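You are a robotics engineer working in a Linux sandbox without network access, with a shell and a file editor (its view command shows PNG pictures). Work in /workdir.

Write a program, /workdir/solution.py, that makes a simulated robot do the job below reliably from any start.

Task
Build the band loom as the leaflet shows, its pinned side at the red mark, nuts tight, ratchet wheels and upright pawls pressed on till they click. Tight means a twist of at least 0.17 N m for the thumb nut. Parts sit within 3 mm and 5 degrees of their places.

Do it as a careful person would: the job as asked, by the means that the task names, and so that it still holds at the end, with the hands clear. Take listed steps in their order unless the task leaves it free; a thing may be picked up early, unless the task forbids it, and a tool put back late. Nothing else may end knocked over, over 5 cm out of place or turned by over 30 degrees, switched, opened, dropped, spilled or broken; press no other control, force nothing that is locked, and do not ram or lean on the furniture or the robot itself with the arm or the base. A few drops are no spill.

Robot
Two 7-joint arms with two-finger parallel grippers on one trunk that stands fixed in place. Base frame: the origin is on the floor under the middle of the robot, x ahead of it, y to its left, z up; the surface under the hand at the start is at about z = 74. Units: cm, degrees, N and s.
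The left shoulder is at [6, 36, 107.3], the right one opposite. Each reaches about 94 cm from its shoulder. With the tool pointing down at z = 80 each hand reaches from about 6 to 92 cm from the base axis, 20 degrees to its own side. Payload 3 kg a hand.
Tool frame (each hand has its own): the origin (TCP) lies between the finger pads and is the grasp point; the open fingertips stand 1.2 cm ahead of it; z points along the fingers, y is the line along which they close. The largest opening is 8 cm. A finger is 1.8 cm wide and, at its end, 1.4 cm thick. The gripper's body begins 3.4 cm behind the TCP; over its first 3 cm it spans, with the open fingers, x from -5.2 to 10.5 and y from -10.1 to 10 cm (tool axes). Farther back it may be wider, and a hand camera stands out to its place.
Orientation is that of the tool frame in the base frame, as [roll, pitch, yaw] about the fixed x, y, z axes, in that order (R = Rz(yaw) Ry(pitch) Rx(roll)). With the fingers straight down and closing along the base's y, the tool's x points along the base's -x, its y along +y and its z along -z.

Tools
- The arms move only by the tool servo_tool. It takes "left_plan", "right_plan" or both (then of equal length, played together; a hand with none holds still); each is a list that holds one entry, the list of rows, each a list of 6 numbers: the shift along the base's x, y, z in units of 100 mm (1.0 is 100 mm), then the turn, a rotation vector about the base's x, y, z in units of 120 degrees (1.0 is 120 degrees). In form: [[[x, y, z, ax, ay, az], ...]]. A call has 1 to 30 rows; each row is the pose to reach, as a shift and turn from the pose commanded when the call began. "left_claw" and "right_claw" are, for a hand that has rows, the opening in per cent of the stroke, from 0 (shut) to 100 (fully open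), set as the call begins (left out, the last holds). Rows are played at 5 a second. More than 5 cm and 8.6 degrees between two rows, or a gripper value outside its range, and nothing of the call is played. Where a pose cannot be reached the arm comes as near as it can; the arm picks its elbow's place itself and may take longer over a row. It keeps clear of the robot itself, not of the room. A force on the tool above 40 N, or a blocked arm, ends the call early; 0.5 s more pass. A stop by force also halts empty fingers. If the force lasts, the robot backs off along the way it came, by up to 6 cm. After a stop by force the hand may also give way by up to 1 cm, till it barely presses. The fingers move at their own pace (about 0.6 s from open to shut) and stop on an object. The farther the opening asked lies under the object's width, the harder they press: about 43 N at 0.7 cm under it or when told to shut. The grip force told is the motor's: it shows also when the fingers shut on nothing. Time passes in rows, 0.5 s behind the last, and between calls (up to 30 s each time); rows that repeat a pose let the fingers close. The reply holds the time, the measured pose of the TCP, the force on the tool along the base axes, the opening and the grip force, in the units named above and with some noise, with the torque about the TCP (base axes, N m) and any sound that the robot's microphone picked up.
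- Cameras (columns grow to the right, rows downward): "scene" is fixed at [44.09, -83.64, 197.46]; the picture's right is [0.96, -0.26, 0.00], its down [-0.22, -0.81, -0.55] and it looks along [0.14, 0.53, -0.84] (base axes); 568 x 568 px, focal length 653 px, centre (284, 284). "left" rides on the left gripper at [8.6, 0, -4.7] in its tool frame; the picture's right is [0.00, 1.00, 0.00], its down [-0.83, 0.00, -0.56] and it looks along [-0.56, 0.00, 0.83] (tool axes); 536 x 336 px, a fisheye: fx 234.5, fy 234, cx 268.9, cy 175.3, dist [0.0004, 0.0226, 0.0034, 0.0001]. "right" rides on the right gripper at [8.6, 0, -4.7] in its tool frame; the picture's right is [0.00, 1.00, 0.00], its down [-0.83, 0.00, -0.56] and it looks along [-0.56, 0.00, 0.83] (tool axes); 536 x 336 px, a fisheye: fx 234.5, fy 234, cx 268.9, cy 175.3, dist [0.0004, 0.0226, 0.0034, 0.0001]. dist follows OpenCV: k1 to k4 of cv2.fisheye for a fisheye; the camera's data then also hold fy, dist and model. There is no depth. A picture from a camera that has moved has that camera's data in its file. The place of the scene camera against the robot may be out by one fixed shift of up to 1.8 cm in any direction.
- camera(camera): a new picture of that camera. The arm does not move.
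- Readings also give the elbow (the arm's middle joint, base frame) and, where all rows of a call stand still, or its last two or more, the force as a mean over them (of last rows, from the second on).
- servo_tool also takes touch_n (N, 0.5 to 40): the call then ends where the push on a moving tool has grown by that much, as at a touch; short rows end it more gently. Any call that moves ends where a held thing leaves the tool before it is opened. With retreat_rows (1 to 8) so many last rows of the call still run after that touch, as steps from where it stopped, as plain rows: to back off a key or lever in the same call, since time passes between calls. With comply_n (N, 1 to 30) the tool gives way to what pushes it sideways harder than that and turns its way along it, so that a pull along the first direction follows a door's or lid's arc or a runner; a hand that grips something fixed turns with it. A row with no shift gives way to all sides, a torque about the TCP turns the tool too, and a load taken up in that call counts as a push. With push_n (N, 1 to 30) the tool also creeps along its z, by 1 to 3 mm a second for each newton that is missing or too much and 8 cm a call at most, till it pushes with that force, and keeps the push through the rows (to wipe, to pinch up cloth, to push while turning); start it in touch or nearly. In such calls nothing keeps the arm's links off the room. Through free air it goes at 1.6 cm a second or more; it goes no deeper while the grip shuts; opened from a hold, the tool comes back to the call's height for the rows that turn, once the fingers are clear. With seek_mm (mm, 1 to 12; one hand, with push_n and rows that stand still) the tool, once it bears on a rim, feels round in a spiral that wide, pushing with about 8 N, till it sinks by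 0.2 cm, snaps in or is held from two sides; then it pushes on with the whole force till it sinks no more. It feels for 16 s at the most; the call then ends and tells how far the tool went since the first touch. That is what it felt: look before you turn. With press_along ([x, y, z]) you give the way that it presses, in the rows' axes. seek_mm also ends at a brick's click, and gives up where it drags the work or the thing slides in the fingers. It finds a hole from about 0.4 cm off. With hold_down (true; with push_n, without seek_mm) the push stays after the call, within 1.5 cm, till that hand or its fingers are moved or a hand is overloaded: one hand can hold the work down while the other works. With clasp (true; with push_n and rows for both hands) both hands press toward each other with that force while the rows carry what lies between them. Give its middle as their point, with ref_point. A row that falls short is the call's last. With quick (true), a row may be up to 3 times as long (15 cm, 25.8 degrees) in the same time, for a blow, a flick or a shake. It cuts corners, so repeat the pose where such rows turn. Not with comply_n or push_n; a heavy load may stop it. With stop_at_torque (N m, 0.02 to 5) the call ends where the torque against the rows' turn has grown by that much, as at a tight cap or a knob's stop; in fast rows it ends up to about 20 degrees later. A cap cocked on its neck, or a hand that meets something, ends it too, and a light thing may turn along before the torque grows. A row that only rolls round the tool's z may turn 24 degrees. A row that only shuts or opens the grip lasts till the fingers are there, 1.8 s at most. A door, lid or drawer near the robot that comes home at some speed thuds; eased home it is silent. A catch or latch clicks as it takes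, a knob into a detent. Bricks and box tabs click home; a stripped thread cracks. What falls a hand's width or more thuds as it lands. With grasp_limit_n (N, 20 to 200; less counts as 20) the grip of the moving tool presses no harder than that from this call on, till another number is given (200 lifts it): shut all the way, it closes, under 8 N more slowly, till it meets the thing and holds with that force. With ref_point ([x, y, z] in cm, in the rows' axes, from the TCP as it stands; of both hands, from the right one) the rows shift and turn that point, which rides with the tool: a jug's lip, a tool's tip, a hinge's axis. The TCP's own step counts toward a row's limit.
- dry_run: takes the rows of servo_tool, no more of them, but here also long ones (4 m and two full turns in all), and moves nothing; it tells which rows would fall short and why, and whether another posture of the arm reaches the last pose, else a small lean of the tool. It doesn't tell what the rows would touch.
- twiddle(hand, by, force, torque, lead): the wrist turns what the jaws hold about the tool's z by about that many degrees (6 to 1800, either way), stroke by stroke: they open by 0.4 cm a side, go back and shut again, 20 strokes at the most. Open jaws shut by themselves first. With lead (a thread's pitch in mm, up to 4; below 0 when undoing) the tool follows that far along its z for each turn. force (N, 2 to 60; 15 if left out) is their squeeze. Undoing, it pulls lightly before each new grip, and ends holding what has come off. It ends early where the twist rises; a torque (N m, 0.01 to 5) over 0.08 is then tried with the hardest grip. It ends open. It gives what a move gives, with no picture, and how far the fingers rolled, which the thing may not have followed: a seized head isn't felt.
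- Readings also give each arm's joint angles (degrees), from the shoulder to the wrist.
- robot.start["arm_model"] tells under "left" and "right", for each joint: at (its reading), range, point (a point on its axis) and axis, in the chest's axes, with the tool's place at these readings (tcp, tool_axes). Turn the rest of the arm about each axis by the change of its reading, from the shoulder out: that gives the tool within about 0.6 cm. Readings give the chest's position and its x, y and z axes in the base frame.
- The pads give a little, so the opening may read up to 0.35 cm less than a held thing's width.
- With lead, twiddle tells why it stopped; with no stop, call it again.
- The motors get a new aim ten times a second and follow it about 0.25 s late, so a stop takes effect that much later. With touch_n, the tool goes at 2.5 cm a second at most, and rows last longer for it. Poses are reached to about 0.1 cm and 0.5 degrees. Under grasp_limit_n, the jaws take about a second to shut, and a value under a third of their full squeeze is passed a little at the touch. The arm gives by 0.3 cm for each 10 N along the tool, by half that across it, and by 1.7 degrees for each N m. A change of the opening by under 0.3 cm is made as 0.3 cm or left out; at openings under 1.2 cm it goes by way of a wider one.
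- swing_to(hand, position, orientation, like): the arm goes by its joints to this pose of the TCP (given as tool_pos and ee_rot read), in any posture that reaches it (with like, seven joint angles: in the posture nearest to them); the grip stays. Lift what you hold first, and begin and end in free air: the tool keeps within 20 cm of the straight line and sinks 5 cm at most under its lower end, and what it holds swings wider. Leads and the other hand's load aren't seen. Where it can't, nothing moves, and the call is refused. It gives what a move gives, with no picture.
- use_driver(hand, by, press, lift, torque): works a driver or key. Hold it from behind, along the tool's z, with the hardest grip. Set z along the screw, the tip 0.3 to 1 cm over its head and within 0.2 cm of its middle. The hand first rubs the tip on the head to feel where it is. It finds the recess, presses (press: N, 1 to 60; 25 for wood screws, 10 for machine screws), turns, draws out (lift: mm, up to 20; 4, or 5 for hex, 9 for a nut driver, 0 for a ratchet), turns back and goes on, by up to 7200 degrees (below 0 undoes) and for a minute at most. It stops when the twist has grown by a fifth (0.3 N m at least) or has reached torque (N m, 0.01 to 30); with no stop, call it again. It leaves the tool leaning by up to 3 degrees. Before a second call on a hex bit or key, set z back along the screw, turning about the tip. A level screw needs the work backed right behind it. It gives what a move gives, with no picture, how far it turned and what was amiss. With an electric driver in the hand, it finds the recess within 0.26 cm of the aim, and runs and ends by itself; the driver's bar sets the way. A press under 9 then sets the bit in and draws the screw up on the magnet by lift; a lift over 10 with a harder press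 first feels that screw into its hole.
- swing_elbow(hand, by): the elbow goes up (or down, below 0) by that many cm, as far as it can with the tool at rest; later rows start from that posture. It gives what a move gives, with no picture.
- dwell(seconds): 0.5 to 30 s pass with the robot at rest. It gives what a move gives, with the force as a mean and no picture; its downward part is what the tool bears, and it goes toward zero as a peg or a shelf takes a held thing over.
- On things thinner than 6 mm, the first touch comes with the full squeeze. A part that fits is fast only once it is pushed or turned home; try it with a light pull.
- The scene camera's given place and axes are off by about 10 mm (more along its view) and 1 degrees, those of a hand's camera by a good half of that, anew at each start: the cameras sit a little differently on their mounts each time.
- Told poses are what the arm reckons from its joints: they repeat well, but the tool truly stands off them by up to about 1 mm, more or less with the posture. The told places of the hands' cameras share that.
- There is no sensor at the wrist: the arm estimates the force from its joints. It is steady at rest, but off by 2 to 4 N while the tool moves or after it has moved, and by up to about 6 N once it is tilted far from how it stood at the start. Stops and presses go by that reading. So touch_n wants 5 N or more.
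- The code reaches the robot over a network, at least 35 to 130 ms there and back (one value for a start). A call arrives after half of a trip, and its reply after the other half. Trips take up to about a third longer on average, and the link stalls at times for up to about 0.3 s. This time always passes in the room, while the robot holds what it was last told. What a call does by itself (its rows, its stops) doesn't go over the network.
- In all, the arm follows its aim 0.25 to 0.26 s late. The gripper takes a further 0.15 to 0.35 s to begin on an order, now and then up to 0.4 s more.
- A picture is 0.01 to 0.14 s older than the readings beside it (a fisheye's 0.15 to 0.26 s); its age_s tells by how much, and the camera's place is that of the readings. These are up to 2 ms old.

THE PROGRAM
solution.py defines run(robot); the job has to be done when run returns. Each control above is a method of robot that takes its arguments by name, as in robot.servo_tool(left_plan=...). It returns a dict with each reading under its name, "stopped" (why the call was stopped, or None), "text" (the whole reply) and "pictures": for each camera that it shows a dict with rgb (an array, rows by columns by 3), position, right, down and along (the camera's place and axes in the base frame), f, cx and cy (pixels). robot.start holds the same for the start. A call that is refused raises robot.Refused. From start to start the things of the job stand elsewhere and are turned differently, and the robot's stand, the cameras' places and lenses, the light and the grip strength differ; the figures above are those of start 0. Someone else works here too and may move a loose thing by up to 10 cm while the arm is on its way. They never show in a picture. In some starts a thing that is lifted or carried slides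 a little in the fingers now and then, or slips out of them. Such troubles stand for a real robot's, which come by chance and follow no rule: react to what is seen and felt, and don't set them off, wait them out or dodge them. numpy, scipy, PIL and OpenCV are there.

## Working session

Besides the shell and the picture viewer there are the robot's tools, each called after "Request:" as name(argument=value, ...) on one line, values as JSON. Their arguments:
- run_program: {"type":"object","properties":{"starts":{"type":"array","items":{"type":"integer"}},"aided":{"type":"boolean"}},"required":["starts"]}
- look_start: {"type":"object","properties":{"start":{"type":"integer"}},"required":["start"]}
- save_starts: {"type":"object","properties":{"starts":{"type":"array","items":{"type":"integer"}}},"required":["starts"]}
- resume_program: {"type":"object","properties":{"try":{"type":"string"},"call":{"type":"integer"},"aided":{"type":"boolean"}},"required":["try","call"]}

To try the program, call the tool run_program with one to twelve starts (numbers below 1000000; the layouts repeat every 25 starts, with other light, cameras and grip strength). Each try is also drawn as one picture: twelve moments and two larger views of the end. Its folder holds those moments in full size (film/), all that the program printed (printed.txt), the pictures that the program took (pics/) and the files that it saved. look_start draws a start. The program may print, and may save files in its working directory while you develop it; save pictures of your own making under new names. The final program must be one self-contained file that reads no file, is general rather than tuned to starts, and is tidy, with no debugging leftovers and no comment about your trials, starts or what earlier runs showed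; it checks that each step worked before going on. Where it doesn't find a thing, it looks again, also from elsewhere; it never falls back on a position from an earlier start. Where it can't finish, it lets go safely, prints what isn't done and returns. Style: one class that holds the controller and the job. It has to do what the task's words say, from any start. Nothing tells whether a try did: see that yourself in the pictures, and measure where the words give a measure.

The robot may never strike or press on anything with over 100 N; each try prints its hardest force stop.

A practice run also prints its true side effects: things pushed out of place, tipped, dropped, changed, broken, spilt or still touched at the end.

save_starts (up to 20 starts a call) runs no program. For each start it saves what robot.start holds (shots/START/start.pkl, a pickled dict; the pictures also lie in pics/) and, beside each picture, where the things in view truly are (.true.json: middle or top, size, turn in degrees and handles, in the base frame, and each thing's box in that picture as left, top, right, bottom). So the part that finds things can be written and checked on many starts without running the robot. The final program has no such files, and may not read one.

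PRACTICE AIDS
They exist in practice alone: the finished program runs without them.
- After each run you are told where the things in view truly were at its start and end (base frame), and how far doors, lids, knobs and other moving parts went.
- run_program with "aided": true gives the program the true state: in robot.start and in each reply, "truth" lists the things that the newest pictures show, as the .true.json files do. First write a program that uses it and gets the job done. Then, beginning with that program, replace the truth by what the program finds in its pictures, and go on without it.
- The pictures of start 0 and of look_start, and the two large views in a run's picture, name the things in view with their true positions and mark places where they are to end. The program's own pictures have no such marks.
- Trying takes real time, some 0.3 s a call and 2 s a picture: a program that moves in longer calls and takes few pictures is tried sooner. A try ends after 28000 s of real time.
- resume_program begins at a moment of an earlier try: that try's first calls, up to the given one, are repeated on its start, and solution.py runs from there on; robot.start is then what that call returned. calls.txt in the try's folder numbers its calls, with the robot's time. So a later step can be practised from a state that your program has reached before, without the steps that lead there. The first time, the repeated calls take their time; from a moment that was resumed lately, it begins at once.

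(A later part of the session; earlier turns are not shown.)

```bash
cd /workdir && cat src/g_plan.py
```

```text
# ---------------------------------------------------------------- planning grips and paths

# The kinds that are pressed on till they click, and how their seats face.
CLICKING, FACING = ("wheel", "pawl"), turn(x=90)
# A nut slides on till this far over the rail, and is first run down to this height; the pitch of its thread.
THREAD, SNUG_NUT, PITCH = 0.62, 0.1, 0.1
# The leaflet's steps: what is done, to which kind of part, and that part's seat in the loom's frame.
STEPS = ([("set in", "pinned", lying(0, -ROW, 0, SLAB)), ("set in", "plain", lying(0, ROW, 180, SLAB))]
         + [("set in", "board", shift(u, 0, SLAB)) for u in (BOARD_U, -BOARD_U)] + [("set in", "heddle", shift(0, 0, SLAB))]
         + [("set in", "roller", shift(u, 0, ROLLER_W)) for u in (-ROLLER_U, ROLLER_U)]
         + [("set in", "warp", shift(-BEAM_U, 0, BEAM_W)), ("set in", "cloth", shift(BEAM_U, 0, BEAM_W))]
         + [("set in", "rail", shift(0, v, PANEL_TOP)) for v in (ROW, -ROW)]
         + [(action, "nut", shift(u, v, RAIL_TOP + THREAD)) for u, v in STUDS for action in ("set in", "run down")]
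         + [("tighten", "nut", shift(u, v, RAIL_TOP)) for u, v in STUDS + STUDS[::2]]
         + [("press on", "wheel", shift(u, -5.55, BEAM_W) @ FACING) for u in (-BEAM_U, BEAM_U)]
         + [("press on", "pawl", shift(u, -5.5, PIN_W) @ FACING @ turn(z=90)) for u in (-PIN_U, PIN_U)])
# For each kind: its width in the fingers, how far it goes into its seat, and its height when on the table.
WIDTH = {"pinned": 1.5, "plain": 1.5, "board": 0.8, "heddle": 0.6, "roller": 1.4, "warp": 3.8, "cloth": 3.0,
         "rail": 1.5, "nut": 2.4, "wheel": 2.4, "pawl": 1.8}
ENTRY = {"pinned": 1.4, "plain": 1.4, "board": 8.5, "heddle": 8.5, "roller": 0.95, "warp": 1.3, "cloth": 1.3,
         "rail": 2.5, "nut": 0.7, "wheel": 1.4, "pawl": 1.1}
REST = {"pinned": 1.4, "plain": 1.4, "board": 0.0, "heddle": 0.0, "roller": 0.7, "warp": 1.9, "cloth": 1.5,
        "rail": 0.0, "nut": 0.0, "wheel": 0.0, "pawl": 0.0}
# The blocks by which a fallen part can be pinched: middle, half sizes and the axes along which the fingers may close.
PANEL_BLOCKS = [((0, 0, 4.25), (13.5, 0.75, 4.25), (1,))] + [((u, 0, -0.7), (2, 0.75, 0.7), (0,)) for u in (-8, 8)]
BLOCKS = {"pinned": PANEL_BLOCKS, "plain": PANEL_BLOCKS, "board": [((0, 0, 2.5), (0.4, 4.45, 2.5), (0, 2))],
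          "heddle": [((0, 0, 4.15), (0.3, 4.45, 4.15), (0,)), ((0, 0, 11.2), (0.3, 3.85, 2.9), (0, 1))],
          "roller": [((0, 0, 0), (0.7, 3.9, 0.7), (0,))], "warp": [((0, 0, 0), (1.9, 3, 1.9), (0,))],
          "cloth": [((0, 0, 0), (1.5, 3, 1.5), (0,))], "rail": [((0, 0, 0.6), (13.5, 0.75, 0.6), (1, 2))],
          "nut": [((0, 0, 0.6), (1.2, 1.2, 0.6), (1, 2))],
          "pawl": [((0, 0, 0.6), (0.9, 0.9, 0.6), (1, 2)), ((1.38, 0, 0.6), (2.27, 0.6, 0.6), (0,))],
          "wheel": [((0, 0, 1.55), (1.18, 1.18, 0.75), (1,)), ((0, 0, 0.4), (1.2, 2.35, 0.4), (1,))]}
# How much wider than a part the fingers open as a rule, and in a tight spot; their widest opening.
GAPE, TIGHT_GAPE, OPEN = 1.1, 0.7, 8.0
# How far before a part the hand stops to look, and how far from the other hand it turns.
HOVER, STANDOFF = 4.5, 14.0
FOREARM_SHAPE = make_shape([block(5.0, (-6, 13), 5.0, "arm", 1), block((-30, 0), (-6, 13), 4.5, "arm")], plain=(0, 1))


def fingertip_depth(lean):
    return 1.2 * np.cos(np.radians(lean)) + 0.9 * abs(np.sin(np.radians(lean)))


def usual_grips(kind):
    """The ways to hold a kind that stands upright, each as a cost and the tool's pose in the kind's frame."""
    def over(point, yaws, leans, cost=0.0, floor=None):
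        for yaw, lean in product(yaws, leans):
            height = point[2] if floor is None else floor + fingertip_depth(lean)
            yield cost + abs(lean) / 10, pointing_down((point[0], point[1], height), yaw, lean)

    if kind in ("pinned", "plain"):
        options = [over((u, 0, 7.3), (0, 180), (0, 7, 14, -7, -14, -25, -35), u * u / 4) for u in (0, 2, -2, 3.4, -3.4, 6.8, -6.8)]
    elif kind == "board":
        options = [over((0, 0, 4.9), (90, -90), (0, 8, -8)), over((0, -4.2, 4.6), (-90,), (-35, -45)),
                   over((0, -4.2, 4.6), (90,), (33, 40))]
    elif kind == "heddle":
        options = [over((0, 0, 14.3), (90, -90), (0, 8, 16, 24, -12, -24, -36))]
    elif kind in ROLLING:
        options = [over((0, v, max(0.3, 1.45 - REST[kind])), (90, -90), (0, 10, -10, -20, -30), abs(v) / 2) for v in (0, 1.2, -1.2)]
    elif kind == "rail":
        options = [over((u, 0, 0), (0, 180), (0, 8, -10, -20), abs(u) / 8, 0.3) for u in (0, 3, -3, 6.5, -6.5)]
    elif kind == "nut":
        options = [over((0, 0, 0), (0,), (0, 10, 20, -15, -30), 0, 0.25)]
    elif kind == "wheel":
        options = [over((0, 0, 0), (0,), (0, 10, 18, -15, -25), 0, 0.95)]
        options += [over(short * turn(z=yaw)[:3, 0], (yaw,), (-26, -30, -33, -36, -40), 10 * short ** 2, 1.05)
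                    for short, yaw in product((0.3, 0.6, 0.9), (0, 11.25))]
    else:
        options = [over((-0.5, 0, 0), (180, 0), (0, 10, 18, -15, -30), 0, 0.3)]
    return [option for group in options for option in group]


def pinches(kind):
    """Ways to hold a kind that lies anyhow, from every side of its blocks: cost, the tool's pose and the width."""
    for middle, half, axes in BLOCKS[kind]:
        for closing, facing, side in product(axes, range(3), (1, -1)):
            if facing == closing:
                continue
            face, span = shift(*middle), half[3 - closing - facing]
            face[:3, 1:3] = np.eye(3)[:, [closing, facing]] * (1, side)
            face[:3, 0] = np.cross(face[:3, 1], face[:3, 2])
            floor = max(0.2 - half[facing], half[facing] - 2.8)
            offsets = np.linspace(0.7 - span, span - 0.7, 3 + 2 * int(span / 4)) if span > 1.3 else (0.0,)
            for offset, yaw, lean in product(offsets, (0, 180), (0, 14, -14, 27, -27, 42, -42)):
                back = (fingertip_depth(lean) - 0.5) / np.cos(np.radians(lean))
                hold = face @ pointing_down((offset, 0, floor + 0.5), yaw, lean) @ shift(z=-back)
                yield 4 + abs(lean) / 10 + np.linalg.norm(hold[:3, 3] - SHAPES[kind].centre) / 3, hold, 2 * half[closing]


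@lru_cache
def grips(kind):
    """All ways to hold a kind."""
    return ([Record(cost=cost, hold=hold, width=WIDTH[kind], gape=GAPE, usual=True) for cost, hold in usual_grips(kind)]
            + [Record(cost=cost, hold=hold, width=width, gape=TIGHT_GAPE, usual=False) for cost, hold, width in pinches(kind)])


@lru_cache
def likenesses(kind):
    """The turns after which a kind is as it was, each with a cost, the cheapest first."""
    rolls = (0, 12, -12, 22, -22, 32, -32, 42, -42) if kind in ROLLING else (0,)
    return [(abs(roll) / 20, turn(z=yaw) @ turn(y=roll)) for roll in rolls for yaw in np.arange(0, 360, PERIOD.get(kind, 360))]


def cloud(things):
    return np.vstack([carry(thing.pose, thing.shape.skin) for thing in things])


def room(shape, pose, points):
    """The distance from a shape to the nearest of some points, up to 3."""
    local = pose[:3, :3].T @ points.T - (pose[:3, 3] @ pose[:3, :3])[:, None]
    near = ((local > shape.low[:, None] - 3) & (local < shape.high[:, None] + 3)).all(0)
    return depth_in(shape, local[:, near].T).min(initial=3.0)


def forearm_room(hand, tool, points):
    arm = arm_of(hand, tool)
    frame, side = shift(*(SHOULDER[hand] + arm.way * arm.length)), unit(np.cross(arm.forearm, tool[:3, 2]))
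    frame[:3, :3] = np.array([arm.forearm, side, np.cross(arm.forearm, side)]).T
    return room(FOREARM_SHAPE, frame, points)


def hand_room(hand, tool, width, points):
    """The distance from a gripper and its forearm to the table and to some points. While the gripper points
    ahead, the arm is high up or before the table's edge."""
    shape = hand_shape(round(width, 1))
    if points_ahead(tool):
        return room(shape, tool, points)
    return min(forearm_room(hand, tool, points), room(shape, tool, points), carry(tool, shape.skin)[:, 2].min() - TABLE)


def hold_cost(hand, part, pose, hold, points, grip, taken=False):
    """The cost of a hold on a part that is at a pose, or inf. The open hand has to come and go along its
    fingers, the shut one along the part's way in: from the front into a level seat, else from above."""
    tool, seated = pose @ hold, pose is not part.pose and pose[2, 3] > TABLE + 5
    level = seated and abs(pose[2, 2]) < 0.5
    if level and (tool[2, 0] < 0.9 or tool[2, 2] > 0.14):
        return np.inf
    if not level and (tool[2, 2] > -0.55 or not reaches(hand, tool, 0.5 * (pose[2, 3] > TABLE + 0.1))):
        return np.inf
    if seated and part.kind == "nut" and tool[2, 2] > -0.999 and not taken:
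        return np.inf
    both, clear = points if taken else np.vstack([points, carry(pose, part.shape.skin)]), 3.0
    empty = [-tool[:3, 2] * min(back, HOVER) + UP * max(back - HOVER, 0) for back in (0, 1, 2.5, 4.5, 6.5, 9)]
    laden = [(pose[:3, 2] if level else UP) * back for back in (1, 2.5, 4, 7)]
    for steps, opening, obstacles in ((empty, min(grip.width + grip.gape, OPEN), both), (laden, grip.width, points)):
        for step in steps:
            clear = min(clear, hand_room(hand, moved(tool, step), opening, obstacles) + 0.15 * step.any())
            if clear < 0.12:
                return np.inf
    if level:
        return 10 * abs(tool[2, 1])
    arm = arm_of(hand, tool)
    missed = sum(side == hand and (np.abs(gap(miss, tool)) < (3,) * 3 + (20,) * 3).all() for side, miss in part.misses)
    return (max(0.0, arm.length - STRETCH + 3) ** 2 / 4 + max(0.0, 1 - clear) + abs(arm.spin - np.mean(SPIN_RANGE[hand])) / 400
            + (3 - forearm_room(hand, tool, points)) ** 2 / 4 + max(0.0, -14 - arm.bend) + 3 * missed ** 2)


def choices_for(kind, hands=HANDS, usual=True):
    """Pairs of a hand and the number of a grip: the usual grips, or all."""
    return [(hand, number) for hand in hands for number, grip in enumerate(grips(kind)) if grip.usual or not usual]


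def holds(part, pose, points, choices):
    """For each choice of hand and grip that works on a part at a pose: its cost and the tool's pose in the part's frame."""
    found = {}
    for hand, number in choices:
        grip, best = grips(part.kind)[number], np.inf
        for cost, likeness in likenesses(part.kind):
            if cost < best:
                cost += hold_cost(hand, part, pose, likeness @ grip.hold, points, grip)
                if cost < best:
                    best = cost
                    found[hand, number] = Record(hand=hand, cost=cost + grip.cost / 2, hold=likeness @ grip.hold, width=grip.width)
    return found


def cheapest(taking, leaving, goal):
    """The best carry that is among both sets of holds, or None."""
    shared = [Record(take=taking[key], leave=leaving[key], goal=goal, cost=taking[key].cost + leaving[key].cost, first=None)
              for key in leaving if key in taking]
    return min(shared, key=lambda plan: plan.cost, default=None)


def by_rest(part, points, taking, wanted, rests):
    """The best carry to one of the first rests where the part can be taken anew in one of the wanted ways, or None."""
    upright = [key for key, take in taking.items() if take.hold[2, 2] < -0.55]
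    upright, relays = sorted(upright, key=lambda key: (not grips(part.kind)[key[1]].usual, taking[key].cost))[:60], []
    for rest in rests if upright else ():
        onward = [hold.cost for hold in holds(part, rest, points, wanted).values()]
        plan = onward and cheapest(taking, holds(part, rest, points, upright), rest)
        if plan:
            plan.cost += min(onward) + 10
            relays.append(plan)
        if len(relays) == 4:
            break
    return min(relays, key=lambda plan: plan.cost, default=None)


def meeting(part, pair, points):
    """The pose in the air in which two hands, each leaning in from its own side, can both hold a part; or None."""
    left, right = (pair[hand] for hand in HANDS)
    down = unit(left[:3, 2] + right[:3, 2])
    across = left[:3, 3] - right[:3, 3] - 20 * (left[:3, 2] - right[:3, 2])
    across = unit(across - (across @ down) * down)
    frame = shift(*(left[:3, 3] + right[:3, 3]) / 2)
    frame[:3, :3] = np.array([np.cross(down, across), across, -down]).T
    for height, yaw in product(range(96, 114, 4), (0, 20, -20)):
        pose = lying(60, 0, yaw, height) @ inverse(frame)
        if room(part.shape, pose, points) > 2.9 and all(
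                reaches(hand, pose @ hold, 2, 25) and hand_room(hand, pose @ hold, OPEN, points) > 2.9 for hand, hold in pair.items()):
            return pose
    return None


def by_passing(part, points, taking, leaving, goal):
    """The best carry in which one hand takes the part and the other takes it over in the air, or None."""
    def apart(first, second):
        clear = 1.0
        for mover, still in ((first, second), (second, first)):
            obstacles = carry(still.hold, hand_shape(round(still.width, 1)).skin)
            for back in (0.0, 2.0, 5.0):
                clear = min(clear, room(hand_shape(round(min(mover.width + GAPE, OPEN), 1)), mover.hold @ shift(z=-back), obstacles))
                if clear < 0.25:
                    return clear
        return clear

    pairs = []
    for first, leave, (cost, likeness) in product(taking.values(), leaving.values(), likenesses(part.kind)):
        if first.hand != leave.hand:
            take = Record(hand=leave.hand, hold=likeness @ leave.hold, width=leave.width)
            between = first.hold[:3, 3] - take.hold[:3, 3] - 8 * (first.hold[:3, 2] - take.hold[:3, 2])
            if between @ between > 8 ** 2:
                pairs.append((first.cost + leave.cost + cost + 40 / np.sqrt(between @ between), first, take, leave))
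    best = None
    for cost, first, take, leave in sorted(pairs, key=lambda pair: pair[0]):
        if best and cost > best.cost:
            break
        clear = apart(first, take)
        if clear >= 0.25 and (best is None or cost + 4 * (1 - clear) < best.cost):
            air = meeting(part, {first.hand: first.hold, take.hand: take.hold}, points)
            if air is not None:
                best = Record(take=take, leave=leave, goal=goal, cost=cost + 4 * (1 - clear),
                              first=Record(take=first, leave=first, goal=air))
    return best


def plan_carry(part, goals, things, rests=(), hands=HANDS):
    """The next carry that brings a part toward the first of some goals that can be had, or None. If no single grip
    serves at both ends, the part is taken anew from a rest on the table, or passed from hand to hand. Rails and boards
    always go to a rest after that, since their place in the fingers is hard to see; the heddle does not stand alone."""
    points, leaving = cloud([thing for thing in things if thing is not part]), {}
    taking = holds(part, part.pose, points, choices_for(part.kind))
    for place in goals:
        found = holds(part, place, points, choices_for(part.kind, hands))
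        plan = cheapest(taking, found, place)
        if plan:
            return plan
        if found and not leaving:
            goal, leaving = place, found
    if not leaving:
        return None
    rests, serving = list(rests) * (part.kind != "heddle"), sorted(leaving, key=lambda choice: leaving[choice].cost)[:6]
    plan = by_rest(part, points, taking, serving, rests)
    if plan:
        return plan
    taking = holds(part, part.pose, points, choices_for(part.kind, usual=False))
    plan = by_rest(part, points, taking, serving, rests)
    if not plan and part.kind not in ("rail", "board"):
        plan = by_passing(part, points, taking, leaving, goal)
    for rest in islice((rest for rest in rests if holds(part, rest, points, serving)), 0, 12, 3):
        plan = plan or by_passing(part, points, taking, holds(part, rest, points, choices_for(part.kind, usual=False)), rest)
    plan = plan or cheapest(taking, holds(part, goal, points, [choice for choice in taking if choice[0] in hands]), goal)
    if plan:
        plan.cost += 20
    return plan


def plan_rest(hand, part, hold, width, things, places):
    """Where to leave a held part: standing at one of some places where it can be taken anew, or else as it hangs."""
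    points, grip = cloud([thing for thing in things if thing is not part]), Record(width=width, gape=TIGHT_GAPE)
    for place, (_, likeness) in product(places, likenesses(part.kind)):
        if (hold_cost(hand, part, place @ likeness, hold, points, grip, True) < 2.5
                and any(anew.cost < 2.5 for anew in holds(part, place, points, choices_for(part.kind)).values())):
            return place @ likeness
    for place, yaw in product(places, range(0, 360, 45)):
        pose = turn(z=yaw) @ part.pose
        pose = moved(pose, np.append((place[:3, 3] - carry(pose, part.shape.centre))[:2], TABLE - carry(pose, part.shape.skin)[:, 2].min()))
        if hold_cost(hand, part, pose, hold, points, grip, True) < 2.5 and room(part.shape, pose, points) > 2:
            return pose
    raise RuntimeError("there is no place to leave the %s" % part.kind)


def plan_drag(part, things, table):
    """A hand, the pose in which its shut fingers bear on a part's top, and the way to draw the part clear; or None."""
    points, own = cloud([thing for thing in things if thing is not part]), carry(part.pose, inner_points(part.shape)[0])
    others, top = cKDTree(points), own[own[:, 2] > own[:, 2].max() - 0.2]

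    def freedom(way):
        on_table = min(cv2.pointPolygonTest(table.outline, tuple(point[:2] + way[:2]), True) for point in own[::7]) > 1
        blocked = min(others.query(own + share * way)[0].min() for share in (0.25, 0.5, 0.75)) < 0.9 * min(0.6, others.query(own)[0].min())
        return (on_table and not blocked) * np.minimum(others.query(own + way)[0], 9).mean()

    ways = sorted((5 * turn(z=angle)[:3, 0] for angle in range(0, 360, 30)), key=freedom, reverse=True)
    spots = top[np.argsort(np.linalg.norm(top - top.mean(0), axis=1))[::max(1, len(top) // 5)]]
    for way, spot, lean, hand, yaw in product(ways[:3], spots, (0, -20, 20, -35), HANDS, range(0, 360, 30)):
        tool = pointing_down(spot + UP * (0.2 + fingertip_depth(lean)), yaw, lean)
        if freedom(way) and all(reaches(hand, pose, 1) and hand_room(hand, pose, 0.0, points) > 0.3
                                for pose in (moved(tool, step) for step in (0 * way, way / 2, way, 3 * UP))):
            return hand, tool, way
    return None


def plan_backing(rail, goal, things):
    """For each hand that can hold the rail right behind a goal, its hold."""
    points, found = cloud([thing for thing in things if thing is not rail]), {}
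    u = np.copysign(6.5, (inverse(rail.pose) @ goal)[0, 3])
    for hand in HANDS:
        tries = [pointing_down((u, 0, 1.55), yaw, lean) for yaw in (0, 180) for lean in (0, 8, -8)]
        costs = [hold_cost(hand, rail, rail.pose, hold, points, grips("rail")[0]) + 50 * (1 + hold[2, 2]) for hold in tries]
        if min(costs) < np.inf:
            found[hand] = Record(hand=hand, hold=tries[np.argmin(costs)], width=WIDTH["rail"])
    return found


def over_nut(hand, nut, roll):
    """The tool's pose for turning a nut, with the fingertips clear of the rail."""
    return pointing_down((*nut.pose[:2, 3], TABLE + RAIL_TOP + 1.65), bearing(hand, nut.pose[:2, 3]) + roll)


def free_places(part, things, table, near, clear=2.2):
    """Poses in which a part can rest on the table, well clear of the things, the nearest to a point first."""
    others = cKDTree(np.vstack([cloud([thing for thing in things if thing is not part])[:, :2], table.clutter]))
    spots = level_grid((45, 86, -75, 75), TABLE + REST[part.kind], 3.0).reshape(-1, 3)
    for x, y, z in sorted(spots, key=lambda spot: np.linalg.norm(spot[:2] - near)):
        for yaw in np.arange(0, PERIOD.get(part.kind, 360), 45 if part.kind == "board" else 90):
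            pose = lying(x, y, yaw, z)
            corners = carry(pose, [(a[0], b[1], 0) for a in (part.shape.low, part.shape.high) for b in (part.shape.low, part.shape.high)])
            if (min(cv2.pointPolygonTest(table.outline, tuple(corner[:2]), True) for corner in corners) > 2.0
                    and others.query(carry(pose, part.shape.skin)[:, :2], distance_upper_bound=6)[0].min() > clear):
                yield pose


def clear_above(hand, tool, width, things):
    """A pose drawn within reach and raised till the hand is clear of the things."""
    points, tool = cloud(things), within_reach(hand, tool)
    while tool[2, 3] < 105 and hand_room(hand, tool, width, points) < 1.5:
        tool = within_reach(hand, moved(tool, UP))
    return tool


def route(hand, start, goal, width, things, load=None):
    """Poses that lead a hand and its load from start to goal, over the things at the lowest safe level.
    The last stretch down is slow."""
    points = cloud([thing for thing in things if thing is not load])
    held = load and inverse(start) @ load.pose

    def safe(tool):
        return hand_room(hand, tool, width, points) > 1.3 and (
            load is None or room(load.shape, tool @ held, points) > min(1.6 + load.shape.high.max() / 10, 2.9)
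            and carry(tool @ held, load.shape.skin)[:, 2].min() > TABLE + 1)

    for level in np.arange(min(start[2, 3], goal[2, 3], 110), 112, 2.0):
        first, last = (within_reach(hand, moved(pose, UP * max(0.0, level - pose[2, 3]))) for pose in (start, goal))
        if all(safe(within_reach(hand, tool)) for tool in [first] + stretch_of(hand, first, last, 1.5, 6.0)):
            break
    pace, near = 3.5 if load else 4.5, within_reach(hand, moved(goal, UP * np.clip(last[2, 3] - goal[2, 3], 0, 4)))
    path = stretch_of(hand, start, first, pace) + [first] if first[2, 3] > start[2, 3] + 0.1 else []
    path += [within_reach(hand, tool) for tool in stretch_of(hand, first, last, pace)] + [last]
    descent = stretch_of(hand, last, near, 2.5) + stretch_of(hand, near, goal, 1.0)
    if min(hand_room(hand, tool, width, points) for tool in descent) < -0.2:
        raise RuntimeError("the %s hand has no room where it is to go" % hand)
    return path + descent


def footprint_room(base, pose, points):
    return room(base.shape, pose, points * (1, 1, 0) + (0, 0, TABLE + 1))


def slide_of(start, end):
    """Poses in which the base slides over the table from start to end."""
    step = gap(start, end)
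    count = int(max(1, np.ceil(np.linalg.norm(step[:3]) + abs(step[5]) / 4)))
    return [moved(start, step * share) for share in np.arange(count + 1) / count]


def plan_site(base, things, table):
    """The path of the base to the table's edge, between the racks. It turns its red mark to the front on the
    way, at a place where its feet stay on the table."""
    racks, y = cloud([thing for thing in things if thing.kind in RACKED]), base.pose[1, 3]
    edge = max(min(x for x in np.arange(40, 70, 0.25) if cv2.pointPolygonTest(table.outline, (x, y + side), False) >= 0)
               for side in (-16, 16))
    askew = np.radians(min(abs(wrap(heading(base.pose) + 90)), 68))
    pivot = edge + 7.3 * np.cos(askew) + 16 * np.sin(askew)
    paths = []
    for aside in sorted(np.arange(-6.0, 6.5), key=lambda aside: abs(y + aside)):
        marks = [base.pose, lying(pivot, y + aside, heading(base.pose)), lying(pivot, y + aside, -90), lying(edge + 7.3, y + aside, -90)]
        paths.append([base.pose] + [pose for start, end in zip(marks, marks[1:]) for pose in slide_of(start, end)[1:]])
    return max(paths, key=lambda path: min(2.0, *(footprint_room(base, pose, racks) for pose in path[::-2])))


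def plan_slide(path, things):
    """The longest first part of a path along which two hands can lead the base by its studs, and their holds."""
    points, found = cloud(things), {hand: [] for hand in HANDS}
    marks = sorted({*range(0, len(path), 3), len(path) - 1})
    for hand, (u, v), lean, yaw in product(HANDS, STUDS, (0, 15, 30), range(0, 360, 30)):
        hold, tools = pointing_down((u, v, STUD_TOP - 2.0), yaw, lean), []
        for tool in (path[mark] @ hold for mark in marks):
            if not reaches(hand, tool, 1.0) or hand_room(hand, tool, 2.5, points) < 1 or tools and abs(arm_of(hand, tool).spin - arm_of(hand, tools[-1]).spin) > 90:
                break
            tools.append(tool)
        if tools:
            cost = lean + max(arm.length + abs(arm.spin) / 20 for arm in (arm_of(hand, tool) for tool in tools))
            found[hand].append(Record(cost=cost, u=u, hold=hold, y=np.array([tool[1, 3] for tool in tools])))
    options = [(0, 0.0, None)]
    for left, right in product(found["left"], found["right"]):
        count = min(len(left.y), len(right.y))
        count = int(np.cumprod(left.y[:count] > right.y[:count] - 3).sum())
        if left.u != right.u and count > 1:
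            options.append((marks[count - 1] + 1, -left.cost - right.cost, {"left": left.hold, "right": right.hold}))
    length, _, pair = max(options, key=lambda option: option[:2])
    return path[:length], pair
```

```bash
cd /workdir && cat lg.sh && cat dev_tail.py | head -150 && ls runs/042_start316 | head -60
```

```text
#!/bin/bash
# lg.sh RUN FROM TO [width] : log lines between two call numbers
python3 - "$@" <<'P'
import sys,re
run,a,b=sys.argv[1],int(sys.argv[2]),int(sys.argv[3]); W=int(sys.argv[4]) if len(sys.argv)>4 else 170; full=len(sys.argv)>5; c=0
for l in open('/workdir/runs/%s/log.txt'%run):
    m=re.match(r'\s+#(\d+)|== \w+: call (\d+)',l)
    if m: c=int(m.group(1) or m.group(2))
    if a<=c<=b and (full or not re.search(r' (fit|best)\d+ | colour |swing_elbow|TEXT hardest|TEXT stops',l)):
        l=re.sub(r", 'press_along': \[.*?\]|'orientation.*?\}|stopped in |\| hardest press.*?stops so far: \d+",'',l); print(l.rstrip()[:W])
P


# ======== development harness
import pickle, time, os, traceback
DEV = Record(calls=0, t0=time.process_time(), n=0, saved=-1, quiet=False)
CONFIG = __CONFIG__
say = print
LOG = open('log.txt', 'w', buffering=1)


def print(*a):
    say(*a, file=LOG)
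    if str(a[0]).startswith(('Mishap', 'Not done', 'The loom')):
        say('#%d' % DEV.calls, a[0][:110])
        if a[0].startswith('Mishap') and CONFIG.get('strict') and 'slipped' not in a[0]:
            raise SystemExit


class Counting:
    def __init__(self, robot):
        self._r, self.start, self.Refused = robot, robot.start, robot.Refused

    def __getattr__(self, name):
        def call(**k):
            DEV.calls += 1
            r = getattr(self._r, name)(**k)
            opts = {a: b for a, b in k.items() if not a.endswith('_plan')}
            if name not in ('camera', 'dwell') and (CONFIG.get('verbose') and opts or r.get('stopped') or name != 'servo_tool'):
                hs = [h for h in HANDS if h + '_plan' in k or k.get('hand') == h]
                print('   #%d %s %s stop=%s %s' % (DEV.calls, name, opts, (r.get('stopped') or '-')[:CONFIG.get('text') and 400 or 70], ' '.join(
                    '%s p%s F%s w%.2f' % (h[0], r.get(h + '_tool_pos'), r.get(h + '_force'), r.get(h + '_width', 0)) for h in hs)))
            if name not in ('camera', 'dwell'):
                extra = [l for l in r.get('text', '').split('\n') if l.strip() and not l.strip().startswith(('left', 'right', 't:', 'chest'))]
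                if extra and (CONFIG.get('text') or name != 'servo_tool' or 'push_n' in k or any(w in ' '.join(extra).lower() for w in ('sound', 'click', 'snap', 'heard', 'thud', 'short', 'crack'))):
                    print('   #%d TEXT %s' % (DEV.calls, ' | '.join(extra)[:500]))
            return r
        return call


def rnd(a, n=2):
    return np.round(np.asarray(a, float), n).tolist()


def draw(view, things, which, name):
    im = cv2.resize(np.ascontiguousarray(view.rgb[:, :, ::-1]), None, fx=2, fy=2, interpolation=cv2.INTER_CUBIC)
    for w in which:
        t = trace(view, things, w, w.pose)
        if t is not None:
            f, c = nearest_edge(t.change, np.zeros(len(t.weight)), 2.0)
            for p, ff, cc in zip(t.pixels, f, c):
                cv2.circle(im, tuple(np.rint(((p + .5) * 2 - .5) * 16).astype(int)), 10, (0, 255, 0) if abs(ff) < .8 and cc > .3 else (255, 0, 255), -1, cv2.LINE_AA, 4)
    cv2.imwrite(name, im)


_fit, _colour_share, _best_fit, _fit_fallen = fit, colour_share, best_fit, fit_fallen


def name_of(g):
    return getattr(g[0], 'kind', None) or '(%s)' % g[1].kind


def slim(views):
    return [Record(**{k: x for k, x in v.__dict__.items() if k not in ('image', 'shades', 'tints')},
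                   shades=[Record(pose=s.pose, shape=s.shape) for s in v.shades]) for v in views]


def fit(views, things, groups, spread, rough=None, mounts=()):
    before = [g[0].pose.copy() for g in groups]
    if len(views) < 5 and CONFIG.get('save') and DEV.saved != DEV.calls:
        DEV.saved = DEV.calls
        pickle.dump((slim(views), things, groups, spread, rough), open('fit_%03d_%d.pkl' % (DEV.calls, DEV.n), 'wb'))
    out = _fit(views, things, groups, spread, rough, mounts)
    if len(views) < 5 and not DEV.quiet:
        for g, b, o in zip(groups, before, out):
            print('   #%d fit%d %s share %.2f n%.0f step %s' % (DEV.calls, DEV.n, name_of(g), o.share, o.support, rnd(gap(np.eye(4), inverse(b) @ g[0].pose))))
        if CONFIG.get('save'):
            for i, v in enumerate(views):
                draw(v, things, [t for g in groups for t in g if t.shape is not NO_SHAPE], 'fit_%03d_%d_%d.jpg' % (DEV.calls, DEV.n, i))
        DEV.n += 1
    return out


def best_fit(views, things, group, starts, spread, rough):
    DEV.quiet, before = True, group[0].pose.copy()
    o = _best_fit(views, things, group, starts, spread, rough)
    DEV.quiet, g = False, group
    print('   #%d best%d of %d %s share %.2f n%.0f step %s' % (DEV.calls, DEV.n, len(starts), name_of(g), o.share, o.support, rnd(gap(np.eye(4), inverse(before) @ g[0].pose))))
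    if CONFIG.get('save') and len(views) < 5:
        for i, v in enumerate(views):
            draw(v, things, [t for t in g if t.shape is not NO_SHAPE], 'fit_%03d_%d_%d.jpg' % (DEV.calls, DEV.n, i))
    DEV.n += 1
    return o


def pose_text(pose):
    return '%s rpy %s' % (rnd(pose[:3, 3]), rnd(Rotation.from_matrix(pose[:3, :3]).as_euler('xyz', degrees=True), 1))


def fit_fallen(views, things, part):
    pickle.dump((slim(views), things, part), open('fallen_%03d.pkl' % DEV.calls, 'wb'))
    DEV.quiet, before = True, part.pose.copy()
    share = _fit_fallen(views, things, part)
    DEV.quiet = False
    print('   #%d fallen %s share %.2f from %s to %s' % (DEV.calls, part.kind, share, pose_text(before), pose_text(part.pose)))
    for i, v in enumerate(views[-3:]):
        draw(v, things, [part], 'fallen_%03d_%d.jpg' % (DEV.calls, i))
    return share


def colour_share(views, things, thing):
    out = _colour_share(views, things, thing)
    if not DEV.quiet:
        print('   #%d colour %s %.2f n%d' % (DEV.calls, thing.kind, *out))
    return out


class Dev(LoomBuilder):
    def save(self, tag):
        state = {k: v for k, v in self.__dict__.items() if k != 'robot'}
        state['readings'] = {k: v for k, v in self.readings.items() if k != 'pictures'}
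        pickle.dump((state, DEV.calls), open('ck_%s.pkl' % tag, 'wb'))
        print('== %s: call %d t=%.0f cpu=%.0f' % (tag, DEV.calls, self.readings['t'], time.process_time() - DEV.t0))
        if CONFIG.get('until') == tag:
            raise SystemExit

    def survey(self):
        if not self.things:
            super().survey()

    def prepare_site(self):
        if not hasattr(self, 'sited'):
            self.save('site')
            super().prepare_site()
            self.sited = 0

    def assemble(self, action, kind, seat):
        k = [i for i, s in enumerate(STEPS) if s[2] is seat][0]
        if k >= self.sited:
            self.save('%02d' % k)
            print('   step', action, kind)
            super().assemble(action, kind, seat)
            self.sited = k + 1

    def find_again(self, hand, thing, **k):
        old = thing.pose.copy()
        print('   FIND AGAIN', thing.kind)
        super().find_again(hand, thing, **k)
        print('   found %s moved %s' % (thing.kind, rnd(gap(old, thing.pose), 1)))

    def find_part(self, part):
calls.txt
ck_00.pkl
ck_01.pkl
ck_02.pkl
ck_03.pkl
ck_04.pkl
ck_05.pkl
ck_06.pkl
ck_07.pkl
ck_08.pkl
ck_09.pkl
ck_10.pkl
ck_11.pkl
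ck_12.pkl
ck_13.pkl
ck_14.pkl
ck_15.pkl
ck_16.pkl
ck_17.pkl
ck_18.pkl
ck_19.pkl
ck_20.pkl
ck_21.pkl
ck_22.pkl
ck_23.pkl
ck_24.pkl
ck_25.pkl
ck_end.pkl
ck_rec1039.pkl
ck_rec1106.pkl
ck_rec1248.pkl
ck_rec145.pkl
ck_rec638.pkl
ck_rec881.pkl
ck_rec941.pkl
ck_site.pkl
fallen_1022.pkl
fallen_1022_0.jpg
fallen_1022_1.jpg
fallen_1022_2.jpg
fallen_1087.pkl
fallen_1087_0.jpg
fallen_1087_1.jpg
fallen_1087_2.jpg
fallen_1154.pkl
fallen_1154_0.jpg
fallen_1154_1.jpg
fallen_1154_2.jpg
fallen_1192.pkl
fallen_1192_0.jpg
fallen_1192_1.jpg
fallen_1192_2.jpg
fallen_1227.pkl
fallen_1227_0.jpg
fallen_1227_1.jpg
fallen_1227_2.jpg
fallen_1296.pkl
fallen_1296_0.jpg
fallen_1296_1.jpg
fallen_1296_2.jpg
```

```bash
cd /workdir && grep -n "STEP\|Mishap\|SITS\|sits" runs/042_start316/log.txt | cut -c1-150 | head -70
```

```text
41:   #116 sits pinned True
55:   #134 sits plain True
68:Mishap: the board slipped from the fingers.
106:   #229 sits board True
131:   #272 sits board True
146:   #292 sits heddle True
162:   #314 sits roller True
176:   #332 sits roller True
190:   #351 sits warp True
204:   #369 sits cloth True
222:   #398 sits rail True
240:   #426 sits rail True
257:   #447 sits nut True
281:   #515 sits nut True
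304:   #580 sits nut True
322:Mishap: the nut slipped from the fingers.
347:   #681 sits nut True
431:Mishap: the loom could not be held.
462:Mishap: the loom could not be held.
510:Mishap: the loom could not be held.
544:Mishap: the loom could not be held.
611:Mishap: the loom could not be held.
647:Mishap: the loom could not be held.
```

```bash
cd /workdir && ./lg.sh 042_start316 370 430 200 full; echo ...; ./lg.sh 042_start316 845 945 200 full; tail -n +150 dev_tail.py
```

```text
   #376 best51 of 1 (rail) share 0.76 n284 step [0.36, 0.27, 0.01, -0.01, -0.0, 0.03]
   #376 colour rail 0.66 n511
   #378 lined up in 1: miss [0.0, -0.01, 0.01, -0.11, -0.0, 0.03] aim [0.0, 0.0, 0.0]
   #380 closed True w1.43 grip 33 off [0.04, -0.02, 0.03] q[-15, 64, -12, 65, 14, 51, -29]
   #385 held rail [0.1, 0.03, 0.05, 0.0, 0.19, -0.05] share 0.82
   #385 fit52 base share 0.97 n351 step [0.08, 0.05, -0.01, 0.0, 0.03, -0.07]
   #388 held rail [0.04, -0.05, -0.03, 0.0, 0.04, 0.13] share 0.90
   #392 lined up in 4: miss [-0.03, 0.05, -0.02, 0.02, -0.1, 0.09] aim [-0.01, -0.01, 0.05]
   #393 servo_tool {'touch_n': 7} stop=row 13 (left hand): the force on the tool changed by as muc l p[64.75, -9.31, 86.65] F[-0.3, 1.7, 0.5] w1.43
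   #394 servo_tool {'seek_mm': 3, 'push_n': 8} stop=row 3 (left hand): it sank and bears again, or is held from l p[64.99, -9.17, 85.88] F[-0.2, 1.4, 2.4] w1.43
   #394 TEXT the left tool went since the first touch: [0.21, 0.12, -0.78] | row 3 (left hand): it sank and bears again, or is held from two sides; the commanded pose is now the measured one
   seated rail off [-0.05, 0.44, -0.4, -0.04, -2.03, -2.79]
   #398 fit53 base share 0.73 n200 step [0.04, -0.03, -0.05, -0.0, 0.02, -0.09]
   #398 fit54 rail share 0.79 n201 step [-0.02, 0.15, -0.28, -1.11, -0.76, 0.03]
   #398 sits rail True
== 10: call 398 t=776 cpu=85
   step set in rail
   pick rail left at [78.0, 60.0, 75.5] z[0.0, -0.0, -1.0] w1.5 cost 1.0 -> [55.2, -6.1, 84.5]
   #404 best55 of 1 (rail) share 0.89 n329 step [-0.09, 0.01, 0.02, -0.0, -0.02, -0.1]
   #404 colour rail 0.82 n511
   #406 lined up in 1: miss [0.04, 0.05, 0.04, -0.1, -0.02, -0.1] aim [0.0, 0.0, 0.0]
   #408 closed True w1.43 grip 33 off [-0.01, -0.04, -0.02] q[-11, 64, -9, 65, 11, 51, -23]
   #413 held rail [-0.0, 0.06, 0.07, 0.01, 0.06, 0.02] share 0.89
   #413 fit56 base share 0.96 n195 step [-0.0, 0.03, -0.01, -0.0, -0.0, 0.05]
   #416 held rail [0.02, -0.04, -0.01, -0.0, 0.25, -0.02] share 0.90
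   #420 lined up in 4: miss [0.02, 0.07, -0.03, -0.42, 0.11, -0.02] aim [0.02, 0.01, 0.01]
   #421 servo_tool {'touch_n': 7} stop=row 6 (left hand): the force on the tool changed by as much l p[55.19, -9.1, 88.41] F[0.9, 2.0, -0.2] w1.43
   #422 servo_tool {'seek_mm': 3, 'push_n': 8} stop=row 3 (left hand): it sank and bears again, or is held from l p[55.29, -8.92, 86.0] F[-1.0, -0.7, 1.6] w1.43
   #422 TEXT the left tool went since the first touch: [0.13, 0.17, -1.22] | row 3 (left hand): it sank and bears again, or is held from two sides; the commanded pose is now the measured one
   seated rail off [-0.18, 0.11, -0.09, -0.19, -0.47, 0.12]
   #426 fit57 base share 0.78 n124 step [-0.07, -0.05, -0.0, -0.01, 0.0, 0.02]
   #426 fit58 rail share 0.90 n141 step [0.1, 0.12, -0.15, -0.13, -0.18, 0.05]
   #426 sits rail True
== 11: call 426 t=829 cpu=87
   step set in nut
   pick nut right at [56.4, -48.4, 75.5] z[-0.0, 0.0, -1.0] w2.4 cost 0.7 -> [64.7, 8.9, 86.4]
   #430 best59 of 1 (nut) share 0.83 n55 step [-0.01, 0.25, -0.02, -0.01, 0.0, -1.06]
   #430 colour nut 0.94 n122
...
   #846 lined up in 1: miss [0.03, 0.03, 0.03, -0.01, -0.09, -0.14] aim [0.0, 0.0, 0.0]
   #848 closed True w2.39 grip 33 off [-0.03, 0.02, -0.03] q[1, 33, 25, 105, -19, 45, 111]
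   #851 twiddle {'hand': 'left', 'by': 45, 'force': 50, 'torque': 0.27} stop=the twist at the wrist rose to the torque asked for l p[64.36, 8.86, 87.33] F[0.1, 2.4, 1.6] w3.70
   #851 TEXT fingers rolled: 2.0 | strokes: 2 | stopped: the twist at the wrist rose to the torque asked for
== 24: call 853 t=1719 cpu=110
   step tighten nut
   #854 swing_elbow {'hand': 'left', 'by': 20} stop=- l p[64.33, 8.82, 91.82] F[0.0, 1.8, 0.1] w4.90
   #857 best86 of 1 (base) share 0.68 n635 step [0.02, 0.01, -0.05, -0.02, 0.02, 0.19]
   #857 colour nut 0.91 n78
   #859 lined up in 1: miss [-0.02, -0.03, -0.06, 0.23, -0.17, -0.34] aim [0.0, 0.0, 0.0]
   #861 closed True w2.37 grip 33 off [-0.0, 0.05, 0.03] q[30, 18, -1, 125, 1, 35, 98]
   #864 twiddle {'hand': 'left', 'by': 45, 'force': 50, 'torque': 0.27} stop=the twist at the wrist rose to the torque asked for l p[54.84, 8.81, 87.36] F[-0.2, 1.3, -0.8] w3.75
   #864 TEXT fingers rolled: 10.0 | strokes: 2 | stopped: the twist at the wrist rose to the torque asked for
== 25: call 866 t=1753 cpu=110
   step press on wheel
   pick wheel right at [77.5, -51.9, 76.1] z[0.0, -0.0, -1.0] w2.4 cost 0.9 -> [54.1, 3.7, 83.7]
   #870 best87 of 3 (wheel) share 0.80 n121 step [0.13, 0.23, -0.02, 0.01, -0.01, -0.06]
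   #870 colour wheel 0.95 n220
   #872 lined up in 1: miss [0.03, -0.0, 0.01, -0.14, 0.01, 0.36] aim [0.0, 0.0, 0.0]
   #874 closed True w2.30 grip 33 off [-0.01, 0.0, 0.03] q[-10, 57, -2, 76, 3, 46, -46]
   #877 swing_to {'hand': 'right', 'position': [74.0, -14.0, 104.0],  stop=- r p[73.98, -14.0, 104.0] F[-1.4, -3.5, 1.5] w2.30
   #881 best88 of 1 (base) share 0.76 n867 step [0.01, -0.05, 0.08, -0.0, 0.08, 0.07]
   #881 colour rail 0.07 n269
Mishap: the loom could not be held.
== rec881: call 881 t=1791 cpu=114
   #886 swing_elbow {'hand': 'left', 'by': 20} stop=- l p[64.33, 0.41, 96.0] F[0.4, 1.4, -0.5] w3.75
   #889 swing_to {'hand': 'right', 'position': [72.0, -30.0, 105.0],  stop=- r p[72.0, -30.01, 104.97] F[-1.1, -0.2, -0.4] w2.30
   #892 held wheel [-0.06, 0.04, -0.06, 0.0, 0.29, 0.12] share 0.68
   #894 servo_tool {'touch_n': 6} stop=row 3 (right hand): the force on the tool changed by as muc r p[74.95, -5.97, 78.04] F[0.0, 0.5, -1.3] w2.30
   FIND AGAIN base
   #900 best89 of 1 (base) share 0.79 n1075 step [0.01, -0.03, -0.0, -0.01, -0.06, -0.04]
   #900 colour base 0.62 n795
   found base moved [0.0, -0.0, -0.0, -0.0, -0.1, -0.0]
== 25: call 900 t=1838 cpu=121
   step press on wheel
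   pick wheel right at [75.0, -6.0, 76.2] z[0.0, 0.0, -1.0] w2.4 cost 1.3 -> [54.1, 3.6, 83.7]
   #902 swing_elbow {'hand': 'right', 'by': 20} stop=- r p[75.02, -6.02, 85.59] F[-2.0, 1.0, 0.3] w3.52
   #905 best90 of 3 (wheel) share 0.28 n40 step [0.76, 0.67, -0.01, 0.01, 0.0, -5.3]
   #905 colour wheel 0.88 n220
   FIND PART wheel [75.0, -6.0, 74.0] rpy [0.0, 0.0, 45.0]
   #915 swing_elbow {'hand': 'right', 'by': 20} stop=- r p[80.33, -8.74, 97.91] F[0.0, 1.8, -1.2] w3.52
   #919 swing_elbow {'hand': 'right', 'by': 20} stop=- r p[77.37, -4.52, 85.92] F[-0.7, 1.3, -1.3] w3.52
   #920 swing_elbow {'hand': 'right', 'by': 20} stop=- r p[77.37, -4.54, 85.89] F[-0.8, 1.3, -1.2] w3.52
   #926 fallen wheel share 0.48 from [75.21, -6.01, 76.11] rpy [-151.3, -38.1, 114.0] to [74.22, -5.73, 75.34] rpy [-25.1, 27.2, -67.1]
   #926 colour wheel 0.94 n1320
   pick wheel right at [75.5, -6.2, 77.3] z[-0.29, 0.37, -0.88] w2.4 cost 3.1 -> [54.1, 3.6, 83.7]
   #927 swing_elbow {'hand': 'right', 'by': 20} stop=- r p[71.77, -4.88, 85.91] F[-1.1, 0.9, -0.5] w3.52
   #930 best91 of 3 (wheel) share 0.48 n75 step [0.19, 0.14, -0.01, 0.0, 0.0, -0.56]
   #930 colour wheel 0.89 n220
   #932 lined up in 1: miss [0.02, 0.04, 0.07, -0.12, 0.27, 0.05] aim [0.0, 0.0, 0.0]
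   #934 closed True w2.25 grip 33 off [0.04, -0.01, 0.04] q[14, 73, 6, 45, 21, 73, -15]
   #937 swing_to {'hand': 'right', 'position': [74.0, -14.0, 104.0],  stop=- r p[74.0, -14.01, 104.05] F[-2.1, -3.0, 1.1] w2.25
   #941 best92 of 1 (base) share 0.76 n860 step [-0.02, -0.03, 0.08, 0.01, 0.11, 0.06]
   #941 colour rail 0.08 n269
Mishap: the loom could not be held.
== rec941: call 941 t=1926 cpu=133
    def find_part(self, part):
        print('   FIND PART', part.kind, pose_text(part.pose))
        super().find_part(part)

    def take_over(self, part, plan):
        print('   TAKE OVER', part.kind, pose_text(plan.first.goal))
        super().take_over(part, plan)

    def drag(self, part):
        print('   DRAG', part.kind)
        super().drag(part)

    def recover(self):
        self.save('rec%d' % DEV.calls)
        super().recover()

    def lose(self, hand):
        load = self.load[hand]
        print('   LOST %s at %s from %s' % (load.part.kind, rnd(load.part.pose[:3, 3], 1), rnd(load.origin[:3, 3], 1)))
        super().lose(hand)

    def sits(self, views, part):
        ok = super().sits(views, part)
        print('   #%d sits %s %s' % (DEV.calls, part.kind, ok))
        return ok

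    def refit_load(self, hand, views):
        old = self.load[hand].held
        DEV.quiet = True
        share = super().refit_load(hand, views)
        DEV.quiet = False
        step = gap(np.eye(4), self.load[hand].held @ inverse(old))
        print('   #%d held %s %s%s' % (DEV.calls, self.load[hand].part.kind, rnd(step), ' SLID' * bool(self.load[hand].slid) + ' share %.2f' % share))
        return share

    def on_its_pin(self, hand, seat):
        ok = super().on_its_pin(hand, seat)
        print('   #%d on pin %s %s' % (DEV.calls, ok, rnd(gap(np.eye(4), inverse(self.base.pose @ seat) @ self.load[hand].part.pose))))
        return ok

    def pick(self, part, plan):
        t = part.pose @ plan.take.hold
        print('   pick %s %s at %s z%s w%.1f cost %.1f -> %s' % (part.kind, plan.take.hand, rnd(t[:3, 3], 1), rnd(t[:3, 2]), plan.take.width, plan.take.cost, rnd(plan.goal[:3, 3], 1)))
        return super().pick(part, plan)

    def close_on(self, part, take):
        ok = super().close_on(part, take)
        print('   #%d closed %s w%.2f grip %.0f off %s q%s' % (DEV.calls, ok, self.width(take.hand), self.readings[take.hand + '_grasp_force'], rnd(gap(part.pose @ take.hold, self.tool(take.hand))[:3]), [int(q) for q in self.readings[take.hand + '_joint angles']]))
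        return ok

    def leave_seated(self, hand, seat, *a):
        p = self.load[hand].part
        print('   seated %s off %s' % (p.kind, rnd(gap(np.eye(4), inverse(self.base.pose @ seat) @ p.pose))))
        return super().leave_seated(hand, seat, *a)

    def line_up(self, hand, goal, *a):
        n = DEV.calls
        super().line_up(hand, goal, *a)
        print('   #%d lined up in %d: miss %s aim %s' % (DEV.calls, DEV.calls - n, rnd(gap(self.tool(hand), goal)), rnd(gap(goal, self.aim[hand])[:3])))


def run(robot):
    robot = Counting(robot)
    if CONFIG.get('from'):
        b = Dev.__new__(Dev)
        state, DEV.calls = pickle.load(open('/workdir/runs/' + CONFIG['from'], 'rb'))
        b.__dict__.update(state)
        b.robot = robot
        if 'sited' in CONFIG:
            b.sited = int(CONFIG['sited'])
        if not hasattr(b.table, 'outline'):
            b.table = Record(outline=b.table, clutter=np.zeros((0, 2)))
        for t in b.things:
            t.shape = SHAPES[t.kind]
            t.lost, t.astray = getattr(t, 'lost', False), getattr(t, 'astray', False)
            t.misses = getattr(t, 'misses', [])
        for ld in b.load.values():
            if ld:
                ld.pushed = getattr(ld, 'pushed', False)
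        b.clicked = False
    else:
        b = Dev(robot)
    try:
        if CONFIG.get('script'):
            exec(open('/workdir/' + CONFIG['script']).read(), globals() | {'b': b})
        else:
            b.build()
        b.save('end')
    except SystemExit:
        pass
    except Exception:
        print('FAILED')
        traceback.print_exc(limit=-6, file=LOG)
        say('FAILED', getattr(b, 'sited', None), traceback.format_exc().strip().split('\n')[-1][:200])
        b.save('fail')
```

```bash
cd /workdir && cat mont.py wd.py | head -60; ls runs/042_start316/pics 2>/dev/null | wc -l; ls keep/316/pics | wc -l
```

```text
"""python3 mont.py RUN from to [cols] [x0,y0,x1,y1] [scale]"""
from wd import *
run,a,z=sys.argv[1],int(sys.argv[2]),int(sys.argv[3]); cols=int(sys.argv[4]) if len(sys.argv)>4 else 3
box=eval(sys.argv[5]) if len(sys.argv)>5 else (0,0,536,336); k=float(sys.argv[6]) if len(sys.argv)>6 else 1
m=pics(run); ims=[]
for c in m:
    if a<=c<=z:
        im=cv2.imread('runs/'+m[c]+'.png')[box[1]:box[3],box[0]:box[2]]
        im=cv2.resize(np.clip(im*(125/max(60,im.mean())),0,255).astype(np.uint8),None,fx=k,fy=k,interpolation=cv2.INTER_CUBIC); cv2.putText(im,'%d %s'%(c,m[c].split('_')[-1]),(4,16),0,.55,(0,255,255),1); ims.append(im)
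ims+=[ims[0]*0]*(-len(ims)%cols)
cv2.imwrite('v/t.png',np.vstack([np.hstack(ims[i:i+cols]) for i in range(0,len(ims),cols)]))
from off import *
import glob,re,os
def pics(run):
    fs=sorted((f[5:-4] for f in glob.glob('runs/%s/pics/*.png'%run) if not os.path.basename(f).startswith('000')),key=lambda f:int(os.path.basename(f).split('_')[0]))
    cs=[int(l.split()[0]) for l in open('runs/%s/calls.txt'%run) if 'camera' in l]
    return dict(zip(cs,fs)) if len(cs)==len(fs) else {}
def held_views(kind,runs):
    out=[]
    for run in runs:
        m=pics(run)
        if not m: print('no pics',run); continue
        b=state(run+'/ck_end.pkl'); z=None
        for l in open('runs/%s/log.txt'%run):
            q=re.match(r'\s+pick %s \w+ at .* z\[(.*?)\]'%kind,l)
            if q: z=eval(q.group(1))
            q=re.match(r'\s+#(\d+) held %s'%kind,l)
            if q: out.append((run,int(q.group(1)),round(np.degrees(np.arccos(min(1,-z[2])))),view_from(b,m[max(c for c in m if c<=int(q.group(1)))],2.35 if kind=='wheel' else 1.72)))
    return out
RUNS=['032_start%d'%s for s in (26,27,29,33,34,35,37,39,48,61)]
if __name__=='__main__':
    D=held_views('wheel',RUNS); print(len(D))
    ims=[cv2.resize(np.clip(v.rgb[175:305,200:340,::-1]*1.6,0,255).astype(np.uint8),None,fx=2,fy=2,interpolation=cv2.INTER_CUBIC) for _,_,_,v in D]
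    for im,d in zip(ims,D): cv2.putText(im,'%s %d L%d'%(d[0][-2:],d[1],d[2]),(4,14),0,.5,(0,255,255),1)
    ims+= [ims[0]*0]*(-len(ims)%7)
    cv2.imwrite('v/w3.png',np.vstack([np.hstack(ims[i:i+7]) for i in range(0,len(ims),7)]))
372
372
```

```bash
cd /workdir && python3 mont.py 042_start316 384 450 3
```

```text
(no output)
```

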